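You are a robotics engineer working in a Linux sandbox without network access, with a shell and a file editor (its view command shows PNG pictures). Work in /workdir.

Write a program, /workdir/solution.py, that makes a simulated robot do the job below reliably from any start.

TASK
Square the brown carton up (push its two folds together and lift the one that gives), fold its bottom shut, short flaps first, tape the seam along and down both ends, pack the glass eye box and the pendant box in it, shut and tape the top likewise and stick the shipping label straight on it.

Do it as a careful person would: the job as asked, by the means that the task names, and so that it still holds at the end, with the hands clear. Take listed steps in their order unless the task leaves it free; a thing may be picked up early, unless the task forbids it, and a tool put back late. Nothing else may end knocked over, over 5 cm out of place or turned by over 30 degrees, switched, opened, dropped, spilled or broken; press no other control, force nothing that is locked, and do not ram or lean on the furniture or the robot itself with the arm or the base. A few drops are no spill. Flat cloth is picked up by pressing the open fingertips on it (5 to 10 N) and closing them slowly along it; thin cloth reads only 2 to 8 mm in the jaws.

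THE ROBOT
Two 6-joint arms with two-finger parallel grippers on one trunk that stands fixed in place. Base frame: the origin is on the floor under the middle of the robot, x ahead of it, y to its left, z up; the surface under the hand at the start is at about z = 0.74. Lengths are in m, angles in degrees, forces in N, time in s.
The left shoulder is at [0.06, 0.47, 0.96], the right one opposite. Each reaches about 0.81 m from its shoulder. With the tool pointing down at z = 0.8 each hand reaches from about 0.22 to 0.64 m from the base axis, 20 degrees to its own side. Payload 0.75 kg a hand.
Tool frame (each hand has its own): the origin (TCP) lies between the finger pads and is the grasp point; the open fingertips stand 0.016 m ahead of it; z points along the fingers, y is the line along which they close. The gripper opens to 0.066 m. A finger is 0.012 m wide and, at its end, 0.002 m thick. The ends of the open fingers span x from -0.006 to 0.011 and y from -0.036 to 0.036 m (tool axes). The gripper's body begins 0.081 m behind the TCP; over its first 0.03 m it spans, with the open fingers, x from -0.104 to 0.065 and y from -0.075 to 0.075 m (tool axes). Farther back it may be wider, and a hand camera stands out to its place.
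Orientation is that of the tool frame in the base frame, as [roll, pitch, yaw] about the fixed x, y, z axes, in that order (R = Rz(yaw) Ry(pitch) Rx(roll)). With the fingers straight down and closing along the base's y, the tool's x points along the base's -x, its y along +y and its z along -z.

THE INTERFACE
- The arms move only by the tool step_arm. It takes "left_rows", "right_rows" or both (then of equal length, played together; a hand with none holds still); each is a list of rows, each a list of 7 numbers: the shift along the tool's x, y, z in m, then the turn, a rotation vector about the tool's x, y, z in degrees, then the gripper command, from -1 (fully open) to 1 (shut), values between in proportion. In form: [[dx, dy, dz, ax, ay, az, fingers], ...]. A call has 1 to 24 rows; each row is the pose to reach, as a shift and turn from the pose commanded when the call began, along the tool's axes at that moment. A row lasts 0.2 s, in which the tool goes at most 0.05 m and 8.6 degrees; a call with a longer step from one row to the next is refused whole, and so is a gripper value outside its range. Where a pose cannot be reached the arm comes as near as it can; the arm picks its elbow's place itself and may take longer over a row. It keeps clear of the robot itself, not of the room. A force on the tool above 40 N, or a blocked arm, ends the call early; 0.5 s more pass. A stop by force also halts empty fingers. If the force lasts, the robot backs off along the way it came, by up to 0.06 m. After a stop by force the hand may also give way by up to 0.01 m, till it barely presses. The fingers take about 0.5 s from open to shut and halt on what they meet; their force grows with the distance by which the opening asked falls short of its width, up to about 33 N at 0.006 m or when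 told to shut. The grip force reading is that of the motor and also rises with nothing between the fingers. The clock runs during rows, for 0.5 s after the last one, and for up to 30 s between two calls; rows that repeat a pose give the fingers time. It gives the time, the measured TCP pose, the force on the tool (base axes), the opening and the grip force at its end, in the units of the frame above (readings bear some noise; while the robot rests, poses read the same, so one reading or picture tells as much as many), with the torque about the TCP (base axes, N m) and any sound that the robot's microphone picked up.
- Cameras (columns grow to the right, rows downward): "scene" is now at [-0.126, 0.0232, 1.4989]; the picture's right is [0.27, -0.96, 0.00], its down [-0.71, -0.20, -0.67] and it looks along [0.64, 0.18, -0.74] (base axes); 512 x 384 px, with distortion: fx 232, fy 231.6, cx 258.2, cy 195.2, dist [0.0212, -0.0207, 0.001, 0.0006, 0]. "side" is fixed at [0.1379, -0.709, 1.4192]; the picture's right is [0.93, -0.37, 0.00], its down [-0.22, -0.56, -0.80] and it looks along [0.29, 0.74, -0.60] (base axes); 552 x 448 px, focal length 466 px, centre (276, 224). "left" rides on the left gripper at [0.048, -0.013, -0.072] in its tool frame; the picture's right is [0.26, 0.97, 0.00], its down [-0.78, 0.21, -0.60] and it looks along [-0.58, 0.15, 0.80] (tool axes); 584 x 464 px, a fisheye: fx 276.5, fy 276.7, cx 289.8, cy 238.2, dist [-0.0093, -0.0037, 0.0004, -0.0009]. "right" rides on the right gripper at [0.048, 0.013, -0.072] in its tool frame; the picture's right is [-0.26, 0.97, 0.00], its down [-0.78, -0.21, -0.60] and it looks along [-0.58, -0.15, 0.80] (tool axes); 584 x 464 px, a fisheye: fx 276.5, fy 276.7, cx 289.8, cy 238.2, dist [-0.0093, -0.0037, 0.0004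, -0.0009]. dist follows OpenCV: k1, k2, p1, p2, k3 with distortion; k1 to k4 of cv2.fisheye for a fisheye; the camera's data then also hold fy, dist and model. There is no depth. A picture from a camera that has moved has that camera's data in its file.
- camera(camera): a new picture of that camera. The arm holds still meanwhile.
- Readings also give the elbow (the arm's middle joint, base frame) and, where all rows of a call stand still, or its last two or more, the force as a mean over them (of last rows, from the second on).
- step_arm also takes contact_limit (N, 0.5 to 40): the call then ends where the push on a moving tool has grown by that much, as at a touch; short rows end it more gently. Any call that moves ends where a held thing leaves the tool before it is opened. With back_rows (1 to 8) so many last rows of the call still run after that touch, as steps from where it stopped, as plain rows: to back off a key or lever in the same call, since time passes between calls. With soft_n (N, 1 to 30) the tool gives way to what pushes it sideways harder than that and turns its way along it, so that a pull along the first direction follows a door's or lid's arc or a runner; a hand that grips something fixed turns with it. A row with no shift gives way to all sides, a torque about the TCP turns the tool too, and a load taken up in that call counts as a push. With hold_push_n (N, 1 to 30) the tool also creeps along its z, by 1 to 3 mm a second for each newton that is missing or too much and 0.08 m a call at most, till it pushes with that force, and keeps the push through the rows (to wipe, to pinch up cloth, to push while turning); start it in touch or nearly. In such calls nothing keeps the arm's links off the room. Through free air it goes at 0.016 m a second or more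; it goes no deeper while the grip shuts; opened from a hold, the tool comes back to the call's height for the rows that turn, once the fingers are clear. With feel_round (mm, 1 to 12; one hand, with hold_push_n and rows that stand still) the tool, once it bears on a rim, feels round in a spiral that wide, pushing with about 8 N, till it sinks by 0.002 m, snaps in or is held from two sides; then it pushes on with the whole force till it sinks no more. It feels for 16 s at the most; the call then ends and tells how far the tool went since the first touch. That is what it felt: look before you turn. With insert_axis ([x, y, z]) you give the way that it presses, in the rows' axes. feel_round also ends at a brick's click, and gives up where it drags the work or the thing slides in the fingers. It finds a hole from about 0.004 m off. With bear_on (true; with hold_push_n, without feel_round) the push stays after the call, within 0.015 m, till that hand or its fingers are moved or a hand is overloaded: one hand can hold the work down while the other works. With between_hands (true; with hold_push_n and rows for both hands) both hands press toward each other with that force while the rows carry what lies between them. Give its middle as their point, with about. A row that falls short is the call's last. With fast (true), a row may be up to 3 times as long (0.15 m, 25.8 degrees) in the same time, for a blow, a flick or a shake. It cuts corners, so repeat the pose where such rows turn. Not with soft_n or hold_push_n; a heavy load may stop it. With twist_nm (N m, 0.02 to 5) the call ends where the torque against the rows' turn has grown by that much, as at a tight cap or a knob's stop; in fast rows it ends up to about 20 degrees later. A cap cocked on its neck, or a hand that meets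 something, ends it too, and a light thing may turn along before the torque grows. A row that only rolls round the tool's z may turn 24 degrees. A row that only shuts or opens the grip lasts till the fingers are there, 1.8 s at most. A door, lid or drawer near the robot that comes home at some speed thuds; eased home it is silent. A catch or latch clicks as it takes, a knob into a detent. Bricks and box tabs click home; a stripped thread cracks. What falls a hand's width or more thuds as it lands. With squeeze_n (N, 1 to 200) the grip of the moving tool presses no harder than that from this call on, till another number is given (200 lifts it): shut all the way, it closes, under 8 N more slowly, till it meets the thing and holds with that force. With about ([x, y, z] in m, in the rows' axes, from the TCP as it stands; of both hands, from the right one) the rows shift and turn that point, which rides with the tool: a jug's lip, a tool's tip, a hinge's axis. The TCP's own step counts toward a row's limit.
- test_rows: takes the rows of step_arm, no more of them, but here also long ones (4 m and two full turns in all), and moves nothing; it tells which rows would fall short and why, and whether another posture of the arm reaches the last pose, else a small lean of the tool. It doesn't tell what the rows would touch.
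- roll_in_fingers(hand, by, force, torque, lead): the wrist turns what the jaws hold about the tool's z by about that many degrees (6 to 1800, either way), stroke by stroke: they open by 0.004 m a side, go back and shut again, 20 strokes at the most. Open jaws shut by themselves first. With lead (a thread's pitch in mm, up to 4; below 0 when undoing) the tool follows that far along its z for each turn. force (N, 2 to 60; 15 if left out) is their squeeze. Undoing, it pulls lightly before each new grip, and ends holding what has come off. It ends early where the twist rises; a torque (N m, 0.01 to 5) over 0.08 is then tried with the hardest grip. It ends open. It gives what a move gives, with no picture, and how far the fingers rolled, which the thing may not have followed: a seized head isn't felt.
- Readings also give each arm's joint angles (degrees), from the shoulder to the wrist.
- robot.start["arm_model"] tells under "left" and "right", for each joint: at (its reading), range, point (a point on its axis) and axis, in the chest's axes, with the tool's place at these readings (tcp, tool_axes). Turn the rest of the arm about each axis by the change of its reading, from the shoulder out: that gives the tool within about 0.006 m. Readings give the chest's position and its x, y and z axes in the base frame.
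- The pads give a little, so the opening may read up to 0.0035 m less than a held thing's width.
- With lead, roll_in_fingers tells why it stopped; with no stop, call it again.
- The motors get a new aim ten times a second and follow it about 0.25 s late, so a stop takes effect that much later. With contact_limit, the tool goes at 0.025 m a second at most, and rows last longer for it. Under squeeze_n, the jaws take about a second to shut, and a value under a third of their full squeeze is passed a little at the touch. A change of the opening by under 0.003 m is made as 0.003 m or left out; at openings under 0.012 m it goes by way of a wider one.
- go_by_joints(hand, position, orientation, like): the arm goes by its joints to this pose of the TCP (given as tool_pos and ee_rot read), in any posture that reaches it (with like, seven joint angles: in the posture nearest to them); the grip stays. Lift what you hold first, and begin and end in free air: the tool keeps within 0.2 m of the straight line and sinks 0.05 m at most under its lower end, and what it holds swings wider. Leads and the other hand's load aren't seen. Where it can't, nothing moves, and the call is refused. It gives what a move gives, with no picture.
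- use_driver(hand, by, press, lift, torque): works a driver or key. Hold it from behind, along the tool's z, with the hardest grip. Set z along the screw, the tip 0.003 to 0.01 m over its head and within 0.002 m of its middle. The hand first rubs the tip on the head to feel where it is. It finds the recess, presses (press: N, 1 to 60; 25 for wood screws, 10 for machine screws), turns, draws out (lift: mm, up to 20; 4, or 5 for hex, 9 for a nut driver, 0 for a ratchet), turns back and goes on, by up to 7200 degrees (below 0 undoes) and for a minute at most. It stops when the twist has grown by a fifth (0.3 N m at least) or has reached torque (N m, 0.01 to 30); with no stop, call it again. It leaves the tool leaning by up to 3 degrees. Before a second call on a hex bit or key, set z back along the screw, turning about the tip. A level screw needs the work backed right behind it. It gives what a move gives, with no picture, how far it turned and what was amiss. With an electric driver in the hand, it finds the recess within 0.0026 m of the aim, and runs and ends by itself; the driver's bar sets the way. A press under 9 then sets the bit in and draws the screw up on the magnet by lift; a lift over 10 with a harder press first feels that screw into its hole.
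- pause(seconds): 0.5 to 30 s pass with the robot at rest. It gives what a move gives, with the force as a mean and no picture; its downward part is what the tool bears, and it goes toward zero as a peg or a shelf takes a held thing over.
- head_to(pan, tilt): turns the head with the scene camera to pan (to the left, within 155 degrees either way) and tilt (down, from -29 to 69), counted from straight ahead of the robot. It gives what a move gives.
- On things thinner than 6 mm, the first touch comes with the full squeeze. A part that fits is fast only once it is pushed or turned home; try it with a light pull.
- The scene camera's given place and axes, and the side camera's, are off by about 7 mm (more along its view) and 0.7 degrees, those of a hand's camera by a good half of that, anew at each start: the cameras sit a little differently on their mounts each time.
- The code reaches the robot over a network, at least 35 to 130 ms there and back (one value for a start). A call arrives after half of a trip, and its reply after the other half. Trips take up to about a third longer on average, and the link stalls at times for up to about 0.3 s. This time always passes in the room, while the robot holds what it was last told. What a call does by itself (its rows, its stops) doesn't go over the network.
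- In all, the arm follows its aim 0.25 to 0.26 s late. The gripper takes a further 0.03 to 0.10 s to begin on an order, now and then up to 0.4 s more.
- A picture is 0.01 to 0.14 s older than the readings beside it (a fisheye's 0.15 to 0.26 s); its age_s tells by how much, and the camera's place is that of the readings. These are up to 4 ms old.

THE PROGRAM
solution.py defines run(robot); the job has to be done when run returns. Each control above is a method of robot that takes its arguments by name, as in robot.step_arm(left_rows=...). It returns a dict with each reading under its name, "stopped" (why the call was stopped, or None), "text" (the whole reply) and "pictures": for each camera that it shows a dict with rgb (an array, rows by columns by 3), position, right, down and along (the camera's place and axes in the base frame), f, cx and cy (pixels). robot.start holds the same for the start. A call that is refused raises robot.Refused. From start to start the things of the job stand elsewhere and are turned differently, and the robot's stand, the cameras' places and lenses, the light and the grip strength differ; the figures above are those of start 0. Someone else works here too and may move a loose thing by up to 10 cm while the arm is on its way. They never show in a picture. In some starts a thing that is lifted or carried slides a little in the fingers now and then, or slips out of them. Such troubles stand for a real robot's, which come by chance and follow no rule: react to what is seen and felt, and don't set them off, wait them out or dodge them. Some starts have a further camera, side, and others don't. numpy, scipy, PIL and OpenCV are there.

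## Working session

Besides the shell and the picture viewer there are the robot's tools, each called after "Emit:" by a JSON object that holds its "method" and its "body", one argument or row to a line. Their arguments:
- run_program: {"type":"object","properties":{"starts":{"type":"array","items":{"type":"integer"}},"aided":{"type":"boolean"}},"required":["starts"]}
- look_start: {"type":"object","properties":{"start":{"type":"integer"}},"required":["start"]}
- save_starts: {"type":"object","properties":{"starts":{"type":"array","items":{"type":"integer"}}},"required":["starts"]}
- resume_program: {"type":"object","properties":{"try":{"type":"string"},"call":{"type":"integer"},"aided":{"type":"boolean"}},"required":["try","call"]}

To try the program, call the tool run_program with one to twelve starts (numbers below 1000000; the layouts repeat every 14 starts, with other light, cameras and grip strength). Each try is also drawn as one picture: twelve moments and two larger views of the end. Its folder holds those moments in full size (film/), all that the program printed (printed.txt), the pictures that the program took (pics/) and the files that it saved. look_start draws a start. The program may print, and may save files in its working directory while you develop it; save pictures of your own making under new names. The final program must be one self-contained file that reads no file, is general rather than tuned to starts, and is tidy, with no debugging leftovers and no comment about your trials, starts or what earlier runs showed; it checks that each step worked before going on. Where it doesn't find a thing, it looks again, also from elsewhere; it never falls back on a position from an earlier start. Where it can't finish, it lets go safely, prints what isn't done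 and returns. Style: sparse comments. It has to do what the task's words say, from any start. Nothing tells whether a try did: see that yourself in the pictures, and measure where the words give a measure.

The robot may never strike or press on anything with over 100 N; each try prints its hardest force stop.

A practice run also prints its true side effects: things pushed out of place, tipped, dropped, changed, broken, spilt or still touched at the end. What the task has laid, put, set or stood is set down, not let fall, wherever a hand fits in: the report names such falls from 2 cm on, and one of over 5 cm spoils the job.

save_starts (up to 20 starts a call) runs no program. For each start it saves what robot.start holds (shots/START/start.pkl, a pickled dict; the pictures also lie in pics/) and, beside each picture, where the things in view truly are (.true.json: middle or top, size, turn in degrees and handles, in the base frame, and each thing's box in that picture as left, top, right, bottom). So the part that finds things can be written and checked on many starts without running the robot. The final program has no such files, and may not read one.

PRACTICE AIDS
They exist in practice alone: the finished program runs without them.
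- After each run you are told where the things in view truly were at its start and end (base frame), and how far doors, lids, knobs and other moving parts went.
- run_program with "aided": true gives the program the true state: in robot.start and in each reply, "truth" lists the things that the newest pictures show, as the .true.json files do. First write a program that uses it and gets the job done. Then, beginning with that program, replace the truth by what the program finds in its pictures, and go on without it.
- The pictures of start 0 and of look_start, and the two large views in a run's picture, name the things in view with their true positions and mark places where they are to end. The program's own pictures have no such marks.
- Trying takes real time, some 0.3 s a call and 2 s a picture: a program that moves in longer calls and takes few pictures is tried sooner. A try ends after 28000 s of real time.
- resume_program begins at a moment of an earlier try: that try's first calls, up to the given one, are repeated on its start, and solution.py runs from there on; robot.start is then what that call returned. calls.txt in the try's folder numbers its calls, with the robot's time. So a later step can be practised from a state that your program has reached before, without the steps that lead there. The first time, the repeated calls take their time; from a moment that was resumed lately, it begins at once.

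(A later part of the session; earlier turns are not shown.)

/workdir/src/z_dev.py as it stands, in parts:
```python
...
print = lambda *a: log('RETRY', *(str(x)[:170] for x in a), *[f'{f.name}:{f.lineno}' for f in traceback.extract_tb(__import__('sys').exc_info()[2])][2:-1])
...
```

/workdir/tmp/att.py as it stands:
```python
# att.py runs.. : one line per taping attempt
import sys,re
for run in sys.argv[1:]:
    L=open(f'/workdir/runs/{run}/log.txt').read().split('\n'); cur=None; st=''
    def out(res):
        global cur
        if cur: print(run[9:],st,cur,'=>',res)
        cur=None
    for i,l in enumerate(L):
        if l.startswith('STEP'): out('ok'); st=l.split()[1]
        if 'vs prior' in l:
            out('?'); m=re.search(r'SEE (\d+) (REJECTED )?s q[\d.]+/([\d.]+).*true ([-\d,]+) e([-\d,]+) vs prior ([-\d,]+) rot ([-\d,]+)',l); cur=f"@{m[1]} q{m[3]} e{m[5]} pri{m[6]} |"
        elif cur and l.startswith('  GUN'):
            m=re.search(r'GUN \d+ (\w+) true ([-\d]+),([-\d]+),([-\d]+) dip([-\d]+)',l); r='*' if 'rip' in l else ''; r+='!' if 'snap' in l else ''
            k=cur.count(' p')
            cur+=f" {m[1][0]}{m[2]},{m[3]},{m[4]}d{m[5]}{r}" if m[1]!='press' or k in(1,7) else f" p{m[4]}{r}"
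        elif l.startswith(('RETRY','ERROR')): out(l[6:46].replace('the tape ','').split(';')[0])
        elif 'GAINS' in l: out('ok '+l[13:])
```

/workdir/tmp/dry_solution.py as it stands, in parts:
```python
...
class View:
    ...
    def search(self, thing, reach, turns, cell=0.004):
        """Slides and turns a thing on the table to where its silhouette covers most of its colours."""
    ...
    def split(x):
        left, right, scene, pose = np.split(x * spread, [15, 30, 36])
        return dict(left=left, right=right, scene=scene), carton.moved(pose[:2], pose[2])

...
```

```bash
cd /workdir; awk '/STEP 14/{f=1} f' runs/114_start53/log.txt | head -120 | cut -c1-165 | grep -v 'NOTE detour' | head -95
```

```text
STEP 14 tape_half
711 1257s r(545,-420,905) e1,-3,0 r0 F-3,0,0 w51.5  
  SEE 712 r q0.86/0.48 Gun (591,-405,769) y-0 | e7,7 a1.0
713 1259s r(544,-422,835) e0,-2,0 r0 F1,1,2 w51.5  
714 1260s r(544,-420,835) e0,-3,-1 r0 F0,1,2 w51.5  
  SEE 715 r q0.68/0.28 Gun (592,-405,769) y-1 | e8,7 a0.3
716 1262s r(544,-422,805) e-1,-3,-1 r0 F1,0,2 w51.5  
717 1263s r(545,-419,806) e1,-1,-1 r0 F-3,-1,1 w51.5  
718 1264s r(544,-421,806) e-1,1,-3 r0 F2,1,0 w51.5  
719 1265s r(545,-422,808) e2,0,-1 r0 F1,1,-3 w51.5  
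720 1266s r(544,-422,765) e-2,-2,-2 r0 F0,0,1 w51.5  
721 1268s r(546,-420,766) e3,-1,2 r0 F-3,-1,1 w51.5  
722 1268s r(542,-421,764) e-1,0,-2 r0 F2,1,-1 w51.5  
723 1270s r(545,-422,766) e0,-1,-2 r0 F-1,-1,-1 w51.5  
724 1273s r(545,-422,766) e1,-2,-1 r0 F-1,0,0 w21.8  
725 1275s r(545,-422,806) e-3,-1,-7 r1 F0,0,-6 w22.1  
726 1277s r(545,-422,863) e-1,0,-7 r1 F1,0,-7 w21.8  
727 1279s r(545,-422,863) e0,-1,-5 r1 F4,0,-7 w21.8  
  NOTE lifts 0 10 20 30 40 50 60 70 80 80 90 80 80 70 50 40 30 10 0 0
728 1281s r(545,-422,863) e0,-1,-5 r1 F3,0,-6 w21.8  
729 1286s r(565,-381,943) e0,0,0 r0 F2,0,1 w0.0  stopped in row 22 (right hand): the held thing left the tool; the commanded pose is now the measured one
RETRY stopped in row 22 (right hand): the held thing left the tool; the commanded pose is now the measured one; trying again bring_gun:1664 carry_gun:1081 play:1997
730 1288s r(565,-381,943) e2,1,5 r0 F1,0,-3 w0.0  
731 1290s r(549,-393,999) e1,-2,8 r1 F1,0,-2 w0.0  
733 1294s r(300,-330,1050) e-1,-2,0 r0 F2,1,0 w65.5  
  SEE 734 s q0.78/0.74 Gun (614,-385,769) y-53 | e30,27 a-51.6
  SEE 735 s q0.75/0.76 (386,-75,785) az-43.7 sh89.7 L93 R95 F87 K91 | e1,5,0 a1.3 TRUE sh92 L90 R90 F88 K89 t90
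736 1298s l(333,-25,867) e2,-3,12 r1 F0,0,-1 w66.1  
  SEE 738 s q0.77/0.73 (387,-76,785) az-43.6 sh90.2 L93 R95 F84 K90 | e2,6,0 a1.4 TRUE sh92 L89 R89 F65 K69 t90
739 1300s l(335,-25,862) e1,-2,5 r1 F-4,6,4 w65.8  
740 1302s l(335,-25,840) e2,-3,8 r1 F0,-2,12 w65.5  
741 1303s l(335,-25,837) e2,-3,11 r1 F-3,7,15 w65.5  
  NOTE fetch (0, 0, 0) 30.0
742 1307s r(523,-294,863) e-2,-1,0 r1 F-4,-1,1 w65.5  
743 1308s r(523,-294,803) e0,-1,-2 r1 F0,0,1 w65.5  
744 1309s r(523,-293,805) e-1,-3,-4 r1 F-2,0,-1 w65.5  
745 1310s r(524,-291,806) e1,-1,-2 r0 F-2,-2,0 w65.5  
746 1311s r(522,-292,805) e-2,-1,-4 r1 F4,1,-1 w65.5  
747 1312s r(523,-294,763) e-1,-1,-1 r0 F-1,-1,2 w65.5  
748 1317s r(523,-294,763) e-1,-3,-3 r0 F-2,-1,4 w21.8  
750 1323s r(499,-303,1070) e1,-3,-3 r1 F-5,-2,-7 w21.8  
751 1325s r(499,-303,1070) e1,-3,-3 r1 F-4,-2,-6 w21.6  
  GUN 752 hung true 151,-40,-14 dip72 | model 385,-136,125 | cmd 382,-133,127 | j1 -0.2 F-2,-4,-6 w21.6 c385,-81 az-45 F90 K90 
RETRY the right hand cannot reach [ 0.722 -0.424  1.052]; trying again take_gun:1540 fetch_gun:1609 carry_gun:1075
753 1327s r(499,-303,1070) e2,-3,-2 r1 F-4,-2,-2 w51.8  
754 1329s r(499,-303,1130) e1,-3,1 r0 F-6,-3,-4 w51.8  
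755 1332s r(300,-330,1050) e0,-1,4 r0 F3,1,2 w65.8  
  SEE 756 REJECTED s q0.31/0.06 Gun FLIPPED (659,-374,769) y153 | e149,-73 a20.3
  SEE 757 REJECTED s q0.32/0.05 Gun FLIPPED (660,-375,769) y153 | e150,-74 a20.5
  SEE 759 REJECTED s q0.32/0.06 Gun FLIPPED (656,-370,769) y154 | e146,-69 a21.5
  SEE 761 REJECTED s q0.00/0.00 
  SEE 763 REJECTED s q0.00/0.00 
764 1345s r(480,-220,1100) e-1,-1,-2 r0 F-4,-2,-2 w65.8  
  SEE 766 REJECTED r q0.44/0.08 Gun FLIPPED (592,-340,769) y-163 | e82,-39 a-295.9
767 1350s r(300,-120,1100) e1,0,-1 r0 F3,4,2 w65.8  
  SEE 769 REJECTED r q0.59/0.11 Gun FLIPPED (357,-260,769) y118 | e-153,41 a-14.6
770 1356s r(420,-500,1100) e-3,-2,0 r1 F4,-1,1 w65.8  
771 1357s r(420,-500,1100) e-3,-2,-1 r1 F4,0,2 w65.8  
  SEE 773 REJECTED r q0.00/0.00 
RETRY the tape gun is not to be seen; trying again disarm:1631
774 1360s r(420,-500,1100) e-3,-2,-1 r1 F3,0,1 w65.8  
775 1362s r(410,-499,1159) e0,-2,2 r1 F-3,1,-3 w65.8  
776 1364s r(300,-330,1050) e1,-2,3 r0 F3,2,2 w65.8  
  SEE 778 REJECTED s q0.34/0.06 Gun FLIPPED (659,-375,769) y153 | e149,-74 a20.5
  SEE 779 REJECTED s q0.33/0.05 Gun FLIPPED (659,-375,769) y154 | e149,-74 a20.5
  SEE 781 REJECTED s q0.00/0.00 
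  SEE 783 REJECTED s q0.32/0.08 Gun FLIPPED (664,-379,769) y154 | e154,-78 a20.7
  SEE 785 REJECTED s q0.00/0.00 
786 1379s r(480,-220,1100) e0,-2,0 r0 F-5,-3,-3 w65.8  
  SEE 788 REJECTED r q0.38/0.20 Gun FLIPPED (840,-232,769) y6 | e330,69 a-126.6
789 1383s r(300,-120,1100) e-1,-2,1 r0 F2,4,2 w65.8  
  SEE 791 REJECTED r q0.58/0.08 Gun FLIPPED (353,-254,769) y121 | e-157,47 a-12.0
792 1389s r(420,-500,1100) e-2,0,-2 r0 F5,-1,2 w65.8  
793 1390s r(420,-500,1100) e-2,0,-2 r0 F4,0,2 w65.8  
  SEE 795 REJECTED r q0.00/0.00 
RETRY the tape gun is not to be seen; trying again disarm:1631
796 1394s r(420,-500,1100) e-2,0,-2 r0 F3,0,1 w65.8  
797 1396s r(410,-499,1159) e-1,-1,0 r1 F-2,0,-3 w65.8  
798 1398s r(300,-330,1050) e1,-1,-1 r0 F2,1,1 w65.8  
  SEE 800 REJECTED s q0.00/0.00 
  SEE 801 REJECTED s q0.00/0.00 
  SEE 803 REJECTED s q0.31/0.08 Gun FLIPPED (654,-371,769) y154 | e144,-70 a21.3
  SEE 805 REJECTED s q0.33/0.10 Gun FLIPPED (663,-377,769) y154 | e153,-76 a20.7
  SEE 807 REJECTED s q0.00/0.00 
808 1413s r(480,-220,1100) e0,0,1 r0 F-4,-3,-3 w65.8  
  SEE 810 REJECTED r q0.52/0.08 Gun FLIPPED (619,-330,769) y-175 | e109,-29 a-308.3
811 1417s r(300,-120,1100) e0,0,1 r0 F2,4,2 w65.8  
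  SEE 813 REJECTED r q0.59/0.09 Gun FLIPPED (355,-258,769) y118 | e-155,43 a-15.1
814 1423s r(420,-500,1100) e-1,-3,0 r1 F3,0,2 w65.8  
815 1424s r(420,-500,1100) e-1,-3,-1 r1 F4,0,2 w65.8  
  SEE 817 REJECTED r q0.00/0.00 
RETRY the tape gun is not to be seen; trying again disarm:1631
818 1428s r(420,-500,1100) e-2,-3,-1 r1 F3,0,2 w65.8  
819 1429s r(410,-499,1159) e-2,-3,1 r0 F-3,0,-4 w65.8  
820 1431s r(300,-330,1050) e-1,4,2 r0 F3,1,2 w65.8  
```

```bash
cd /workdir; python3 tmp/att.py $(ls runs | grep -E '^(10[6-9]|11[0-4])_') 2>/dev/null | python3 -c "
import sys,re
rows=[]
last=None;k=0
for l in sys.stdin:
    m=re.search(r'^(\d+) (\d+) .*\| p(-?\d+),(-?\d+),(-?\d+)d.* p(-?\d+),(-?\d+),(-?\d+)d\d+\S* h(-?\d+),(-?\d+),(-?\d+)d\d+(\S*) d(-?\d+),(-?\d+),(-?\d+)d\d+(\S*) t(-?\d+),(-?\d+),(-?\d+)d\d+(\S*) => (.*)',l)
    key=l.split()[:2]
    k=k+1 if key==last else 0; last=key
    if not m: print('??',l[:10],l[-60:].strip()); continue
    rows.append((int(m[14]),f'{m[1]:>3}/{m[2]:>2} k{k} p0 {m[3]},{m[4]},{m[5]} p6 {m[6]},{m[7]},{m[8]} h{m[9]},{m[10]},{m[11]}{m[12]} d{m[13]},{m[14]}{m[16]} t{m[18]}{m[20]} {m[21][:16]}'))
for r in sorted(rows): print(r[1])
" | cut -c1-100
```

```text
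?? 26  @416 q p-36* p-22* h100,12,22d72 d93,14,13d75* t30,14,13d75* => ?
?? 26  @481 q 88,21,14d76 t30,20,14d76 => did not tear off where it shoul
?? 26  @545 q 3* p-29 p-27 p121,-5,-27d50 => did not take on the end wall
?? 26  @604 q 91,15,14d75 t33,16,13d76 => did not tear off where it shoul
?? 26  @669 q 0* p-25 p-24 p120,-3,-23d49 => did not take on the end wall
?? 26  @726 q p-23 p-11* h98,-21,26d71 d91,-19,15d73* t91,-20,14d74 => ?
?? 26  @795 q 92,16,14d76 t33,14,13d76 => did not tear off where it shoul
?? 26  @875 q -47 p-37* p-19* h98,7,22d72 d97,10,14d76* t32,6,14d75* => ?
?? 26  @943 q 92,20,13d77 t34,22,14d76 => did not tear off where it shoul
?? 26  @413 q 20,0,-13d44* h101,10,21d72 d100,11,14d75* t31,9,14d75* => ?
?? 26  @482 q 6,13,14d76* t31,14,14d76 => did not tear off where it shoul
?? 26  @550 q 120,-2,-12d44* h101,7,24d72 d101,9,13d76* t30,7,13d75* => ?
?? 10  @204 q 120,-5,-14d44* h100,10,22d72 d99,8,14d75* t25,7,13d74* => ?
?? 10  @272 q 120,5,-15d43 h101,12,22d71 d93,11,14d74* t29,10,14d74* => ?
?? 30 7 @317  0 7 @317 q0.24 e-18,-66,10 pri7,-17,-7 | => gun hangs askew
?? 30 14 @609 30 14 @609 q0.14 e-7,-81,10 pri3,-5,-3 | => gun hangs askew
?? 30 16 @744 57 p-53 p-41 p116,48,-26d43 => did not take on the end wall
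?? 30 16 @801 30 16 @801 q0.05 e3,-82,11 pri-4,0,-2 | => gun hangs askew
?? 32 5 @300  52 p-48 p-36 p118,69,-23d43 => did not take on the end wall
?? 32 5 @355  2 5 @355 q0.23 e-21,-72,6 pri10,-16,-8 | => gun hangs askew
?? 32 5 @386  50 p-48 p-35 p117,64,-24d43 => did not take on the end wall
?? 32 5 @442  54 p-49 p-35 p118,61,-25d44 => did not take on the end wall
?? 35 5 @205  48 p-44 p-27 p118,66,-20d43 => did not take on the end wall
?? 35 5 @261  53 p-51 p-34 p116,56,-24d42 => did not take on the end wall
?? 35 5 @395  pri6,-20,-13 | => stopped in row 3 (right hand): the force
?? 38 7 @315  38 7 @315 q0.23 e-22,-81,9 pri4,-15,-5 | => gun hangs askew
?? 38 7 @416  49 p-48 p-35 p117,67,-25d43 => did not take on the end wall
?? 39 7 @338  -32 p-29 p-13 p120,-6,-3d39 => did not take on the end wall
?? 39 7 @414  p-27 p-24 p-9 p120,-4,3d38 => did not take on the end wall
?? 39 7 @486  p-46 p-21 p-9 p124,-12,1d40 => did not take on the end wall
?? 39 7 @562  p117,-9,-43d39 => stopped in row 2 (right hand): the arm w
?? 40 7 @326  36 p-31 p-27 p-9 p82,3,2d39 => did not take on the end wall
 48/ 5 k1 p0 120,3,-40 p6 116,1,6 h94,-12,29 d88,-13 t-11 did not come ove
 40/ 7 k1 p0 120,0,-36 p6 113,-2,8 h90,-7,29 d86,-11* t-11* ok 1.22 1.22 1.2
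 35/16 k0 p0 119,-1,-38 p6 112,-2,9 h89,-10,28 d87,-10* t-7* ok 1.22 1.24 1.2
 47/ 5 k0 p0 120,-2,-43 p6 120,-4,-3 h103,-9,24 d97,-10* t-10* ok 1.21 1.22 1.2
 48/ 5 k4 p0 120,-1,-41 p6 117,-2,4 h93,-12,33 d91,-10 t-11 did not come ove
 51/ 5 k0 p0 119,2,-43 p6 119,-6,0 h98,-12,27 d94,-10* t-10* ok 1.22 1.22 1.2
 17/ 7 k0 p0 122,2,-55 p6 121,-1,-21 h101,-7,18 d104,-9 t-21! did not come ove
 41/ 7 k0 p0 119,-2,-42 p6 118,-5,3 h100,-8,23 d93,-9* t-9* ok 1.19 1.2 1.19
 48/16 k0 p0 119,-1,-38 p6 114,-1,6 h90,-9,30 d88,-9 t-10* ok 1.23 1.23 1.2
 53/ 7 k1 p0 106,2,-37 p6 100,5,9 h81,-12,29 d76,-9 t-13 did not come ove
 38/16 k0 p0 120,0,-43 p6 114,0,6 h95,-9,24 d90,-8 t-11* ok 1.22 1.24 1.2
 40/ 7 k0 p0 121,-2,-42 p6 114,0,8 h93,-8,29 d89,-8 t-11* ok 1.22 1.0 1.24
 30/ 5 k0 p0 119,3,-45 p6 121,1,-5 h101,-8,24 d103,-7* t-6* ok 1.2 1.22 1.2 
 30/ 7 k1 p0 118,-3,-46 p6 116,-1,-6 h100,-10,24 d97,-7* t-9* ok 1.22 1.22 1.2
 32/14 k0 p0 120,1,-38 p6 114,0,6 h93,-6,27 d89,-7* t-5* ok 1.22 1.23 1.2
 38/14 k0 p0 119,1,-40 p6 111,3,10 h95,-7,24 d90,-7 t-5* ok 1.22 1.24 1.2
 43/14 k0 p0 121,0,-38 p6 116,1,5 h93,-7,27 d89,-7* t-7* ok 1.23 1.24 1.2
 48/ 5 k3 p0 118,5,-40 p6 116,-2,7 h94,-6,30 d88,-7 t-6 did not come ove
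 50/ 7 k0 p0 119,-1,-42 p6 120,-5,-1 h95,-7,27 d91,-7* t-8* ok 1.22 1.23 1.2
 50/16 k0 p0 119,1,-40 p6 111,0,9 h89,-7,27 d86,-7 t-7* ok 1.22 1.24 1.2
 35/ 5 k0 p0 119,0,-41 p6 116,-1,5 h92,-8,29 d89,-6 t-6* ok 1.22 1.23 1.2
 35/14 k0 p0 120,-2,-40 p6 113,3,8 h92,-6,26 d89,-6 t-5* ok 1.23 1.24 1.2
 43/ 7 k0 p0 120,-1,-41 p6 116,-2,6 h93,-7,28 d89,-6* t-8* ok 1.23 1.22 1.2
 43/16 k0 p0 120,5,-41 p6 115,6,6 h95,-7,28 d91,-6 t-9* ok 1.23 1.25 1.2
 47/ 7 k0 p0 120,-3,-39 p6 114,1,6 h95,-6,27 d90,-6 t-6* ok 1.21 1.23 1.2
 47/14 k0 p0 118,1,-42 p6 116,3,2 h97,-3,23 d91,-6* t-4* ok 1.21 1.21 1.2
 48/ 7 k0 p0 120,1,-34 p6 107,1,13 h84,-3,29 d82,-6* t-9* ok 1.23 1.25 1.2
 50/14 k0 p0 120,0,-40 p6 112,1,7 h90,-7,28 d89,-6* t-7* ok 1.22 1.23 1.2
 51/14 k0 p0 119,4,-37 p6 116,3,9 h96,-4,24 d88,-6 t-6* ok 1.22 1.22 1.2
 32/ 7 k0 p0 120,-1,-42 p6 115,-1,5 h92,-6,28 d90,-5* t-9* ok 1.21 1.24 1.2
 32/16 k0 p0 120,0,-40 p6 112,0,8 h90,-6,28 d85,-5 t-6* ok 1.23 1.24 1.2
 35/ 7 k0 p0 119,-3,-41 p6 113,2,8 h93,-8,28 d89,-5 t-6* ok 1.22 1.23 1.2
 38/ 5 k0 p0 119,5,-53 p6 119,3,-15 h103,-2,20 d102,-5* t-4* ok 1.21 1.23 1.2
 38/ 7 k0 p0 119,1,-44 p6 118,2,-2 h100,-8,22 d90,-5* t-6* ok 1.22 1.23 1.2
 41/ 5 k0 p0 120,-1,-41 p6 119,1,1 h99,-6,23 d93,-5* t-7* ok 1.2 1.2 1.18 
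 41/16 k0 p0 119,-1,-42 p6 119,2,0 h99,-5,21 d90,-5* t-7* ok 1.2 1.2 1.18 
 43/ 5 k0 p0 118,1,-43 p6 118,2,3 h97,-7,26 d92,-5 t-6* ok 1.23 1.23 1.2
 50/ 5 k0 p0 120,-4,-43 p6 121,-1,-8 h94,-4,28 d90,-5* t-5* ok 1.23 1.23 1.2
 53/ 7 k0 p0 111,0,-39 p6 100,-1,3 h78,-6,26 d73,-5* t-8* did not tear off
 37/ 7 k0 p0 120,-4,-42 p6 115,-3,7 h94,-9,20 d86,-4* t-5* ok 1.23 1.23 1.2
 42/16 k0 p0 119,2,-42 p6 114,0,6 h94,-4,24 d90,-4 t-3* ok 1.23 1.24 1.2
 47/16 k0 p0 119,0,-43 p6 119,-1,-1 h98,-8,23 d91,-4* t-8* ok 1.2 1.21 1.22
 48/ 5 k0 p0 119,2,-40 p6 119,0,3 h96,-4,31 d93,-4* t-5* did not tear off
 42/ 5 k0 p0 118,4,-52 p6 121,4,-13 h101,-4,21 d100,-3* t-3* ok 1.23 1.24 1.2
 48/14 k0 p0 121,2,-40 p6 115,1,6 h93,-2,26 d87,-3* t-2* ok 1.22 1.24 1.2
 53/ 5 k0 p0 120,3,-47 p6 119,4,0 h100,-1,24 d95,-3* t-5* ok 1.21 1.23 1.2
 30/14 k1 p0 119,3,-42 p6 117,4,4 h96,-2,24 d92,-2* t-3* ok 1.22 1.2 1.21
 30/16 k2 p0 120,0,-48 p6 119,10,-10 h103,-5,19 d104,-2* t-4* ok 1.21 1.21 1.2
 35/ 5 k2 p0 120,3,-49 p6 118,-2,-5 h102,-2,24 d113,-2 t-2 did not come ove
 37/ 5 k0 p0 119,1,-47 p6 118,3,-4 h99,-3,24 d93,-2* t-4* ok 1.22 1.23 1.2
 38/ 7 k1 p0 120,3,-54 p6 120,2,-16 h101,-6,17 d96,-2*! t-3* did not tear off
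 38/14 k0 p0 119,3,-42 p6 120,5,-1 h100,-3,24 d94,-2* t-5* ok 1.23 1.24 1.2
 39/ 7 k0 p0 120,-4,-46 p6 118,-1,-8 h97,-2,16 d87,-2* t-1* ok 1.22 1.23 1.2
 40/14 k0 p0 120,-1,-34 p6 112,0,10 h90,-5,27 d88,-2* t-2* stopped in row 7
 40/16 k0 p0 120,-1,-35 p6 112,0,9 h90,-4,27 d88,-2* t-6* ok 1.21 1.24 1.2
 51/ 7 k0 p0 119,-2,-41 p6 116,2,6 h96,-3,26 d89,-2 t-3* ok 1.21 1.22 1.2
 38/ 5 k0 p0 120,5,-51 p6 119,5,-12 h99,-1,19 d97,-1* t-4* ok 1.22 1.23 1.2
 39/16 k0 p0 120,4,-43 p6 119,3,-1 h92,-3,23 d89,-1* t-3* ok 1.22 1.24 1.2
 32/ 5 k0 p0 119,2,-43 p6 119,2,-6 h100,0,27 d98,0* t-2* did not tear off
 39/ 5 k0 p0 121,-3,-41 p6 118,-1,0 h95,0,26 d92,0* t0* ok 1.22 1.23 1.2
 42/ 7 k0 p0 122,-2,-44 p6 116,0,6 h97,-5,23 d93,0* t-2* ok 1.24 1.23 1.2
 32/ 5 k0 p0 119,4,-46 p6 119,3,-7 h96,-1,27 d93,1* t0* ok 1.21 1.23 1.2
 42/14 k0 p0 119,2,-40 p6 115,7,4 h95,0,24 d89,1* t-1* ok 1.22 1.23 1.2
 17/16 k0 p0 118,2,-33 p6 114,7,6 h94,3,27 d92,2 t3* ok 1.2 1.23 1.25
 41/14 k0 p0 120,-1,-44 p6 120,1,-6 h98,0,22 d96,2* t0* ok 1.19 1.19 1.1
 48/ 5 k2 p0 120,2,-42 p6 114,1,7 h91,2,29 d90,3 t3* ok 0.99 1.23 1.2
 48/ 5 k5 p0 120,1,-41 p6 117,3,5 h95,0,28 d90,3 t3* ok 1.22 1.24 1.2
 51/16 k0 p0 119,4,-44 p6 118,6,2 h97,-1,21 d91,3* t1* ok 1.21 1.23 1.2
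 38/ 7 k3 p0 120,4,-50 p6 121,4,-12 h102,4,19 d92,4* t3* ok 1.22 1.23 1.2
 39/ 5 k0 p0 120,-1,-48 p6 120,2,-9 h100,4,22 d96,4* t4* ok 1.22 1.24 1.2
 40/ 7 k1 p0 84,13,-39 p6 80,15,2 h61,6,28 d56,4* t1* stopped in row 2
 53/ 7 k2 p0 108,2,-38 p6 102,4,8 h79,3,28 d77,4* t2* ok 1.22 1.24 1.2
 40/ 5 k0 p0 119,-2,-45 p6 120,-2,-11 h97,4,26 d94,5* t1* ok 1.22 1.23 1.2
 39/14 k0 p0 118,5,-40 p6 118,3,-3 h94,5,22 d91,8* t5* ok 1.22 1.23 1.2
 17/ 7 k1 p0 122,0,-51 p6 121,3,-18 h101,10,21 d105,9* t8* ok 1.21 1.23 1.2
 17/14 k0 p0 120,1,-40 p6 119,5,-9 h103,4,17 d92,11* t5* ok 1.21 1.23 1.2
 40/ 5 k0 p0 120,0,-54 p6 120,0,-20 h96,10,19 d91,11* t12* ok 1.22 1.22 1.2
 17/ 5 k0 p0 120,1,-49 p6 119,1,-14 h97,16,21 d99,13* t9* ok 1.21 1.23 1.2
```

```bash
cd /workdir; for a in 114_start48:213 114_start53:323; do r=${a%:*}; n=${a#*:}; awk -v n=$n '$1==n+26{f=1} f{print; k++} k>21{exit}' runs/$r/log.txt | cut -c1-190; echo; done
```

```text
239 426s r(526,-209,1130) e1,0,-11 r1 F6,2,-2 w21.8  
  GUN 240 hop true 96,-4,31 dip71 | model 93,-5,28 | cmd 93,-1,39 | j1 -0.1 F3,6,-2 w21.8 c384,-78 az-44 F90 K90 
241 428s r(514,-198,1112) e-1,-2,-4 r1 F5,1,2 w21.8 # rip 
  GUN 242 down true 93,-4,14 dip75 | model 90,-6,11 | cmd 92,-3,13 | j1 -0.1 F3,5,2 w21.8 c384,-78 az-44 F90 K90 rip
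243 430s r(465,-152,1112) e0,0,-4 r1 F6,2,0 w21.6 # rip 
  GUN 244 top true 23,-5,13 dip75 | model 23,-5,10 | cmd 25,-3,13 | j1 0.1 F2,6,0 w21.6 c384,-78 az-44 F90 K90 rip
245 431s l(320,-16,956) e1,-2,3 r1 F5,-7,0 w65.8  
246 433s l(233,66,1016) e-2,-1,-2 r0 F1,-5,1 w65.8  
247 435s r(425,-114,1112) e0,-1,-3 r1 F4,3,1 w21.6  
248 438s r(519,-204,1173) e2,-5,-7 r1 F-6,-2,-6 w21.6  
RETRY the tape did not tear off where it should; trying again
249 441s r(519,-234,1253) e2,-1,-7 r1 F-5,-1,-8 w21.6 # snap 
  NOTE lifts 0 0 0 0 0 0 0 0 0 0 0 0 0 0 0 0 0 10 20 30
250 442s r(519,-234,1253) e2,-1,-6 r1 F-5,-1,-8 w21.6  
253 455s r(485,-419,865) e-5,-1,-8 r1 F6,1,-7 w21.6  
254 456s r(485,-419,835) e-2,0,-3 r1 F1,0,-3 w21.6  
255 458s r(485,-419,765) e-2,-2,0 r0 F-2,-1,7 w21.8  
256 461s r(485,-419,765) e-2,-2,0 r1 F-1,0,0 w51.6  
257 463s r(485,-419,905) e-1,-4,2 r0 F0,1,-3 w51.6  
  SEE 258 s q0.92/0.73 (388,-77,877) az-43.5 sh86.8 L91 R96 F87 K89 | e1,0,1 a1.5 TRUE sh88 L90 R90 F90 K90 t90
  NOTE detour l 4 0 0
259 466s l(335,-26,966) e1,2,-1 r0 F-4,8,-2 w65.8  

349 644s r(507,-180,1125) e-1,0,-13 r1 F6,2,-3 w21.8  
  GUN 350 hop true 78,-6,26 dip71 | model 71,-2,27 | cmd 72,3,38 | j1 0.1 F3,6,-3 w21.8 c370,-80 az-43 F90 K90 
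351 645s r(495,-171,1107) e0,-1,0 r2 F3,1,3 w21.8 # rip 
  GUN 352 down true 73,-5,18 dip74 | model 69,2,15 | cmd 72,2,13 | j1 -0.1 F2,3,3 w21.8 c370,-80 az-43 F90 K90 rip
353 648s r(456,-137,1107) e0,-2,-3 r2 F5,1,1 w21.8 # rip 
  GUN 354 top true 21,-8,16 dip73 | model 19,-1,12 | cmd 21,1,13 | j1 -0.3 F3,4,1 w21.8 c370,-80 az-43 F90 K90 rip
355 649s l(309,-20,958) e-2,0,-1 r1 F1,-2,-1 w65.5  
356 650s l(220,60,1018) e2,2,-2 r0 F0,-5,0 w65.5  
357 653s r(415,-100,1107) e1,-1,-4 r1 F3,2,0 w21.8 # snap, rip 
358 656s r(512,-187,1167) e0,-3,-9 r1 F-4,-2,-6 w21.8 # snap 
RETRY the tape did not tear off where it should; trying again
359 658s r(512,-217,1247) e1,-2,-7 r1 F-5,-1,-8 w21.8  
  NOTE lifts 0 0 0 0 0 0 0 0 0 0 0 0 0 0 0 0 0 10 20
360 660s r(512,-217,1247) e1,-2,-6 r1 F-5,-1,-8 w21.8  
363 673s r(545,-420,855) e-7,-2,-18 r2 F3,2,-5 w21.8  
364 674s r(545,-420,835) e-3,-3,-5 r1 F1,0,-2 w21.8  
365 676s r(545,-420,765) e-2,-4,-1 r1 F-4,-1,5 w21.8  
366 678s r(545,-420,765) e-1,-4,-2 r1 F-3,0,1 w51.8  
367 680s r(545,-420,905) e2,-2,-1 r0 F2,0,-2 w51.8  
  SEE 368 s q0.90/0.66 (364,-66,877) az-40.4 sh87.7 L93 R94 F88 K87 | STALE e-6,14,1 a2.6 TRUE sh88 L90 R90 F90 K90 t90
  NOTE detour l 4 0 0
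369 683s l(308,-18,966) e3,1,-2 r0 F-4,7,-2 w65.5  
```

```bash
cd /workdir; grep -E 'TRUE|STEP|RETRY' runs/114_start51/log.txt | awk '/STEP 8/{f=1} f' | cut -c1-150 | sed 's/  SEE //' | awk 'NR%2==1 || /STEP/' | head -50; tail -5 runs/114_start51/printed.txt | cut -c1-300
```

```text
STEP 8 turn_over
393 s q1.00/0.91 (374,-77,877) az-81.1 sh88.8 L93 R95 F78 K84 | e-3,0,1 a0.9 TRUE sh89 L90 R90 F87 K86 t90
403 s q0.96/0.78 (373,-74,877) az-91.1 sh89.4 L93 R95 F74 K83 | e-4,2,1 a-0.1 TRUE sh89 Lnan R90 F87 K86 t90
425 s q0.91/0.78 (409,-95,834) az-91.2 sh91.0 L1 R-1 F-1 K-1 | e0,4,-2 a-0.2 TRUE sh89 L-0 R0 F1 K-1 t0
438 s q0.97/0.75 (373,-61,785) az-89.6 sh91.5 L-20 R-21 F10 K-4 | e-1,2,-11 a0.4 TRUE sh91 L-20 R-20 F1 K-1 t93
STEP 9 <lambda>
454 s q0.97/0.89 (373,-61,785) az-89.3 sh90.9 L-20 R-21 F11 K-5 | e-1,1,-11 a0.7 TRUE sh91 L-20 R-20 F1 K-1 t93
STEP 10 <lambda>
488 s q0.66/0.63 (372,-61,785) az-89.1 sh91.1 L-20 R-21 F9 K-5 | e-1,2,-11 a0.9 TRUE sh91 L-20 R-20 F-1 K-1 t93
STEP 11 fold_short_flaps
503 s q0.83/0.71 (370,-63,785) az-90.7 sh91.1 L-20 R-21 F7 K-6 | e0,0,-11 a0.3 TRUE sh91 L-20 R-20 F-2 K-1 t93
517 s q0.81/0.71 (388,-76,785) az-88.0 sh90.8 L-25 R65 F8 K-6 | e-2,2,-11 a1.0 TRUE sh91 L-29 R67 F-2 K-1 t93
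525 s q0.69/0.56 (388,-74,785) az-88.4 sh91.4 L87 R93 F9 K-6 | e-3,2,-11 a-0.4 TRUE sh91 L99 R97 F-2 K-1 t93
STEP 12 fold_long_flaps
542 s q0.65/0.53 (396,-76,785) az-87.5 sh90.3 L93 R95 F90 K-2 | e5,1,-11 a0.5 TRUE sh91 L97 R98 F91 K-1 t93
555 s q0.93/0.72 (399,-77,785) az-86.7 sh90.9 L93 R96 F91 K90 | e2,1,-10 a0.3 TRUE sh91 L90 R90 F90 K90 t93
562 s q0.86/0.70 (397,-78,785) az-87.1 sh91.0 L93 R96 F89 K90 | e1,2,-5 a0.9 TRUE sh91 L90 R90 F90 K90 t90
STEP 13 to_tape_spot
569 s q0.72/0.71 (385,-76,785) az-43.5 sh90.8 L93 R96 F88 K90 | e-2,-1,0 a-0.5 TRUE sh91 L90 R90 F87 K90 t87
STEP 14 tape_half
637 s q0.92/0.74 (392,-72,785) az-42.9 sh91.5 L93 R96 F86 K90 | e1,3,-8 a0.1 TRUE sh91 L90 R90 F90 K90 t93
STEP 15 half_turn
643 s q1.01/0.96 (394,-73,785) az-42.8 sh90.9 L93 R96 F86 K90 | e3,1,-8 a0.2 TRUE sh91 L90 R90 F90 K90 t93
653 s q0.81/0.49 (378,-76,785) az-81.2 sh91.4 L93 R96 F87 K91 | e2,2,-8 a-0.2 TRUE sh91 L90 R90 F90 K90 t93
663 s q0.78/0.66 (374,-76,785) az-172.5 sh91.5 L93 R96 F91 K90 | e-2,0,-8 a-0.5 TRUE sh91 L90 R90 F90 K90 t92
673 s q0.76/0.82 (372,-76,785) az-43.2 sh89.2 L93 R96 F93 K88 | e-3,1,-8 a0.8 TRUE sh91 L90 R90 F90 K90 t92
STEP 16 tape_half
RETRY stopped in row 8 (right hand): the held thing left the tool; the commanded pose is now the measured one; trying again take_gun:1550 shift:320 mo
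697 s q0.78/0.81 (372,-77,785) az-43.0 sh88.7 L93 R96 F93 K89 | e-4,0,-8 a1.0 TRUE sh91 L90 R90 F90 K90 t92
765 s q0.91/0.70 (372,-77,785) az-42.4 sh88.5 L93 R96 F95 K90 | e-3,0,-5 a1.6 TRUE sh91 L90 R90 F90 K90 t92
STEP 17 take_label
770 s q1.01/0.95 (374,-78,785) az-42.6 sh89.8 L93 R96 F91 K88 | e-1,-1,-5 a1.4 TRUE sh91 L90 R90 F90 K90 t92
STEP 18 stick_label
789 s q0.90/0.80 (373,-78,785) az-42.4 sh90.0 L93 R96 F85 K89 | e-2,-1,-5 a1.6 TRUE sh91 L90 R90 F90 K90 t92
```

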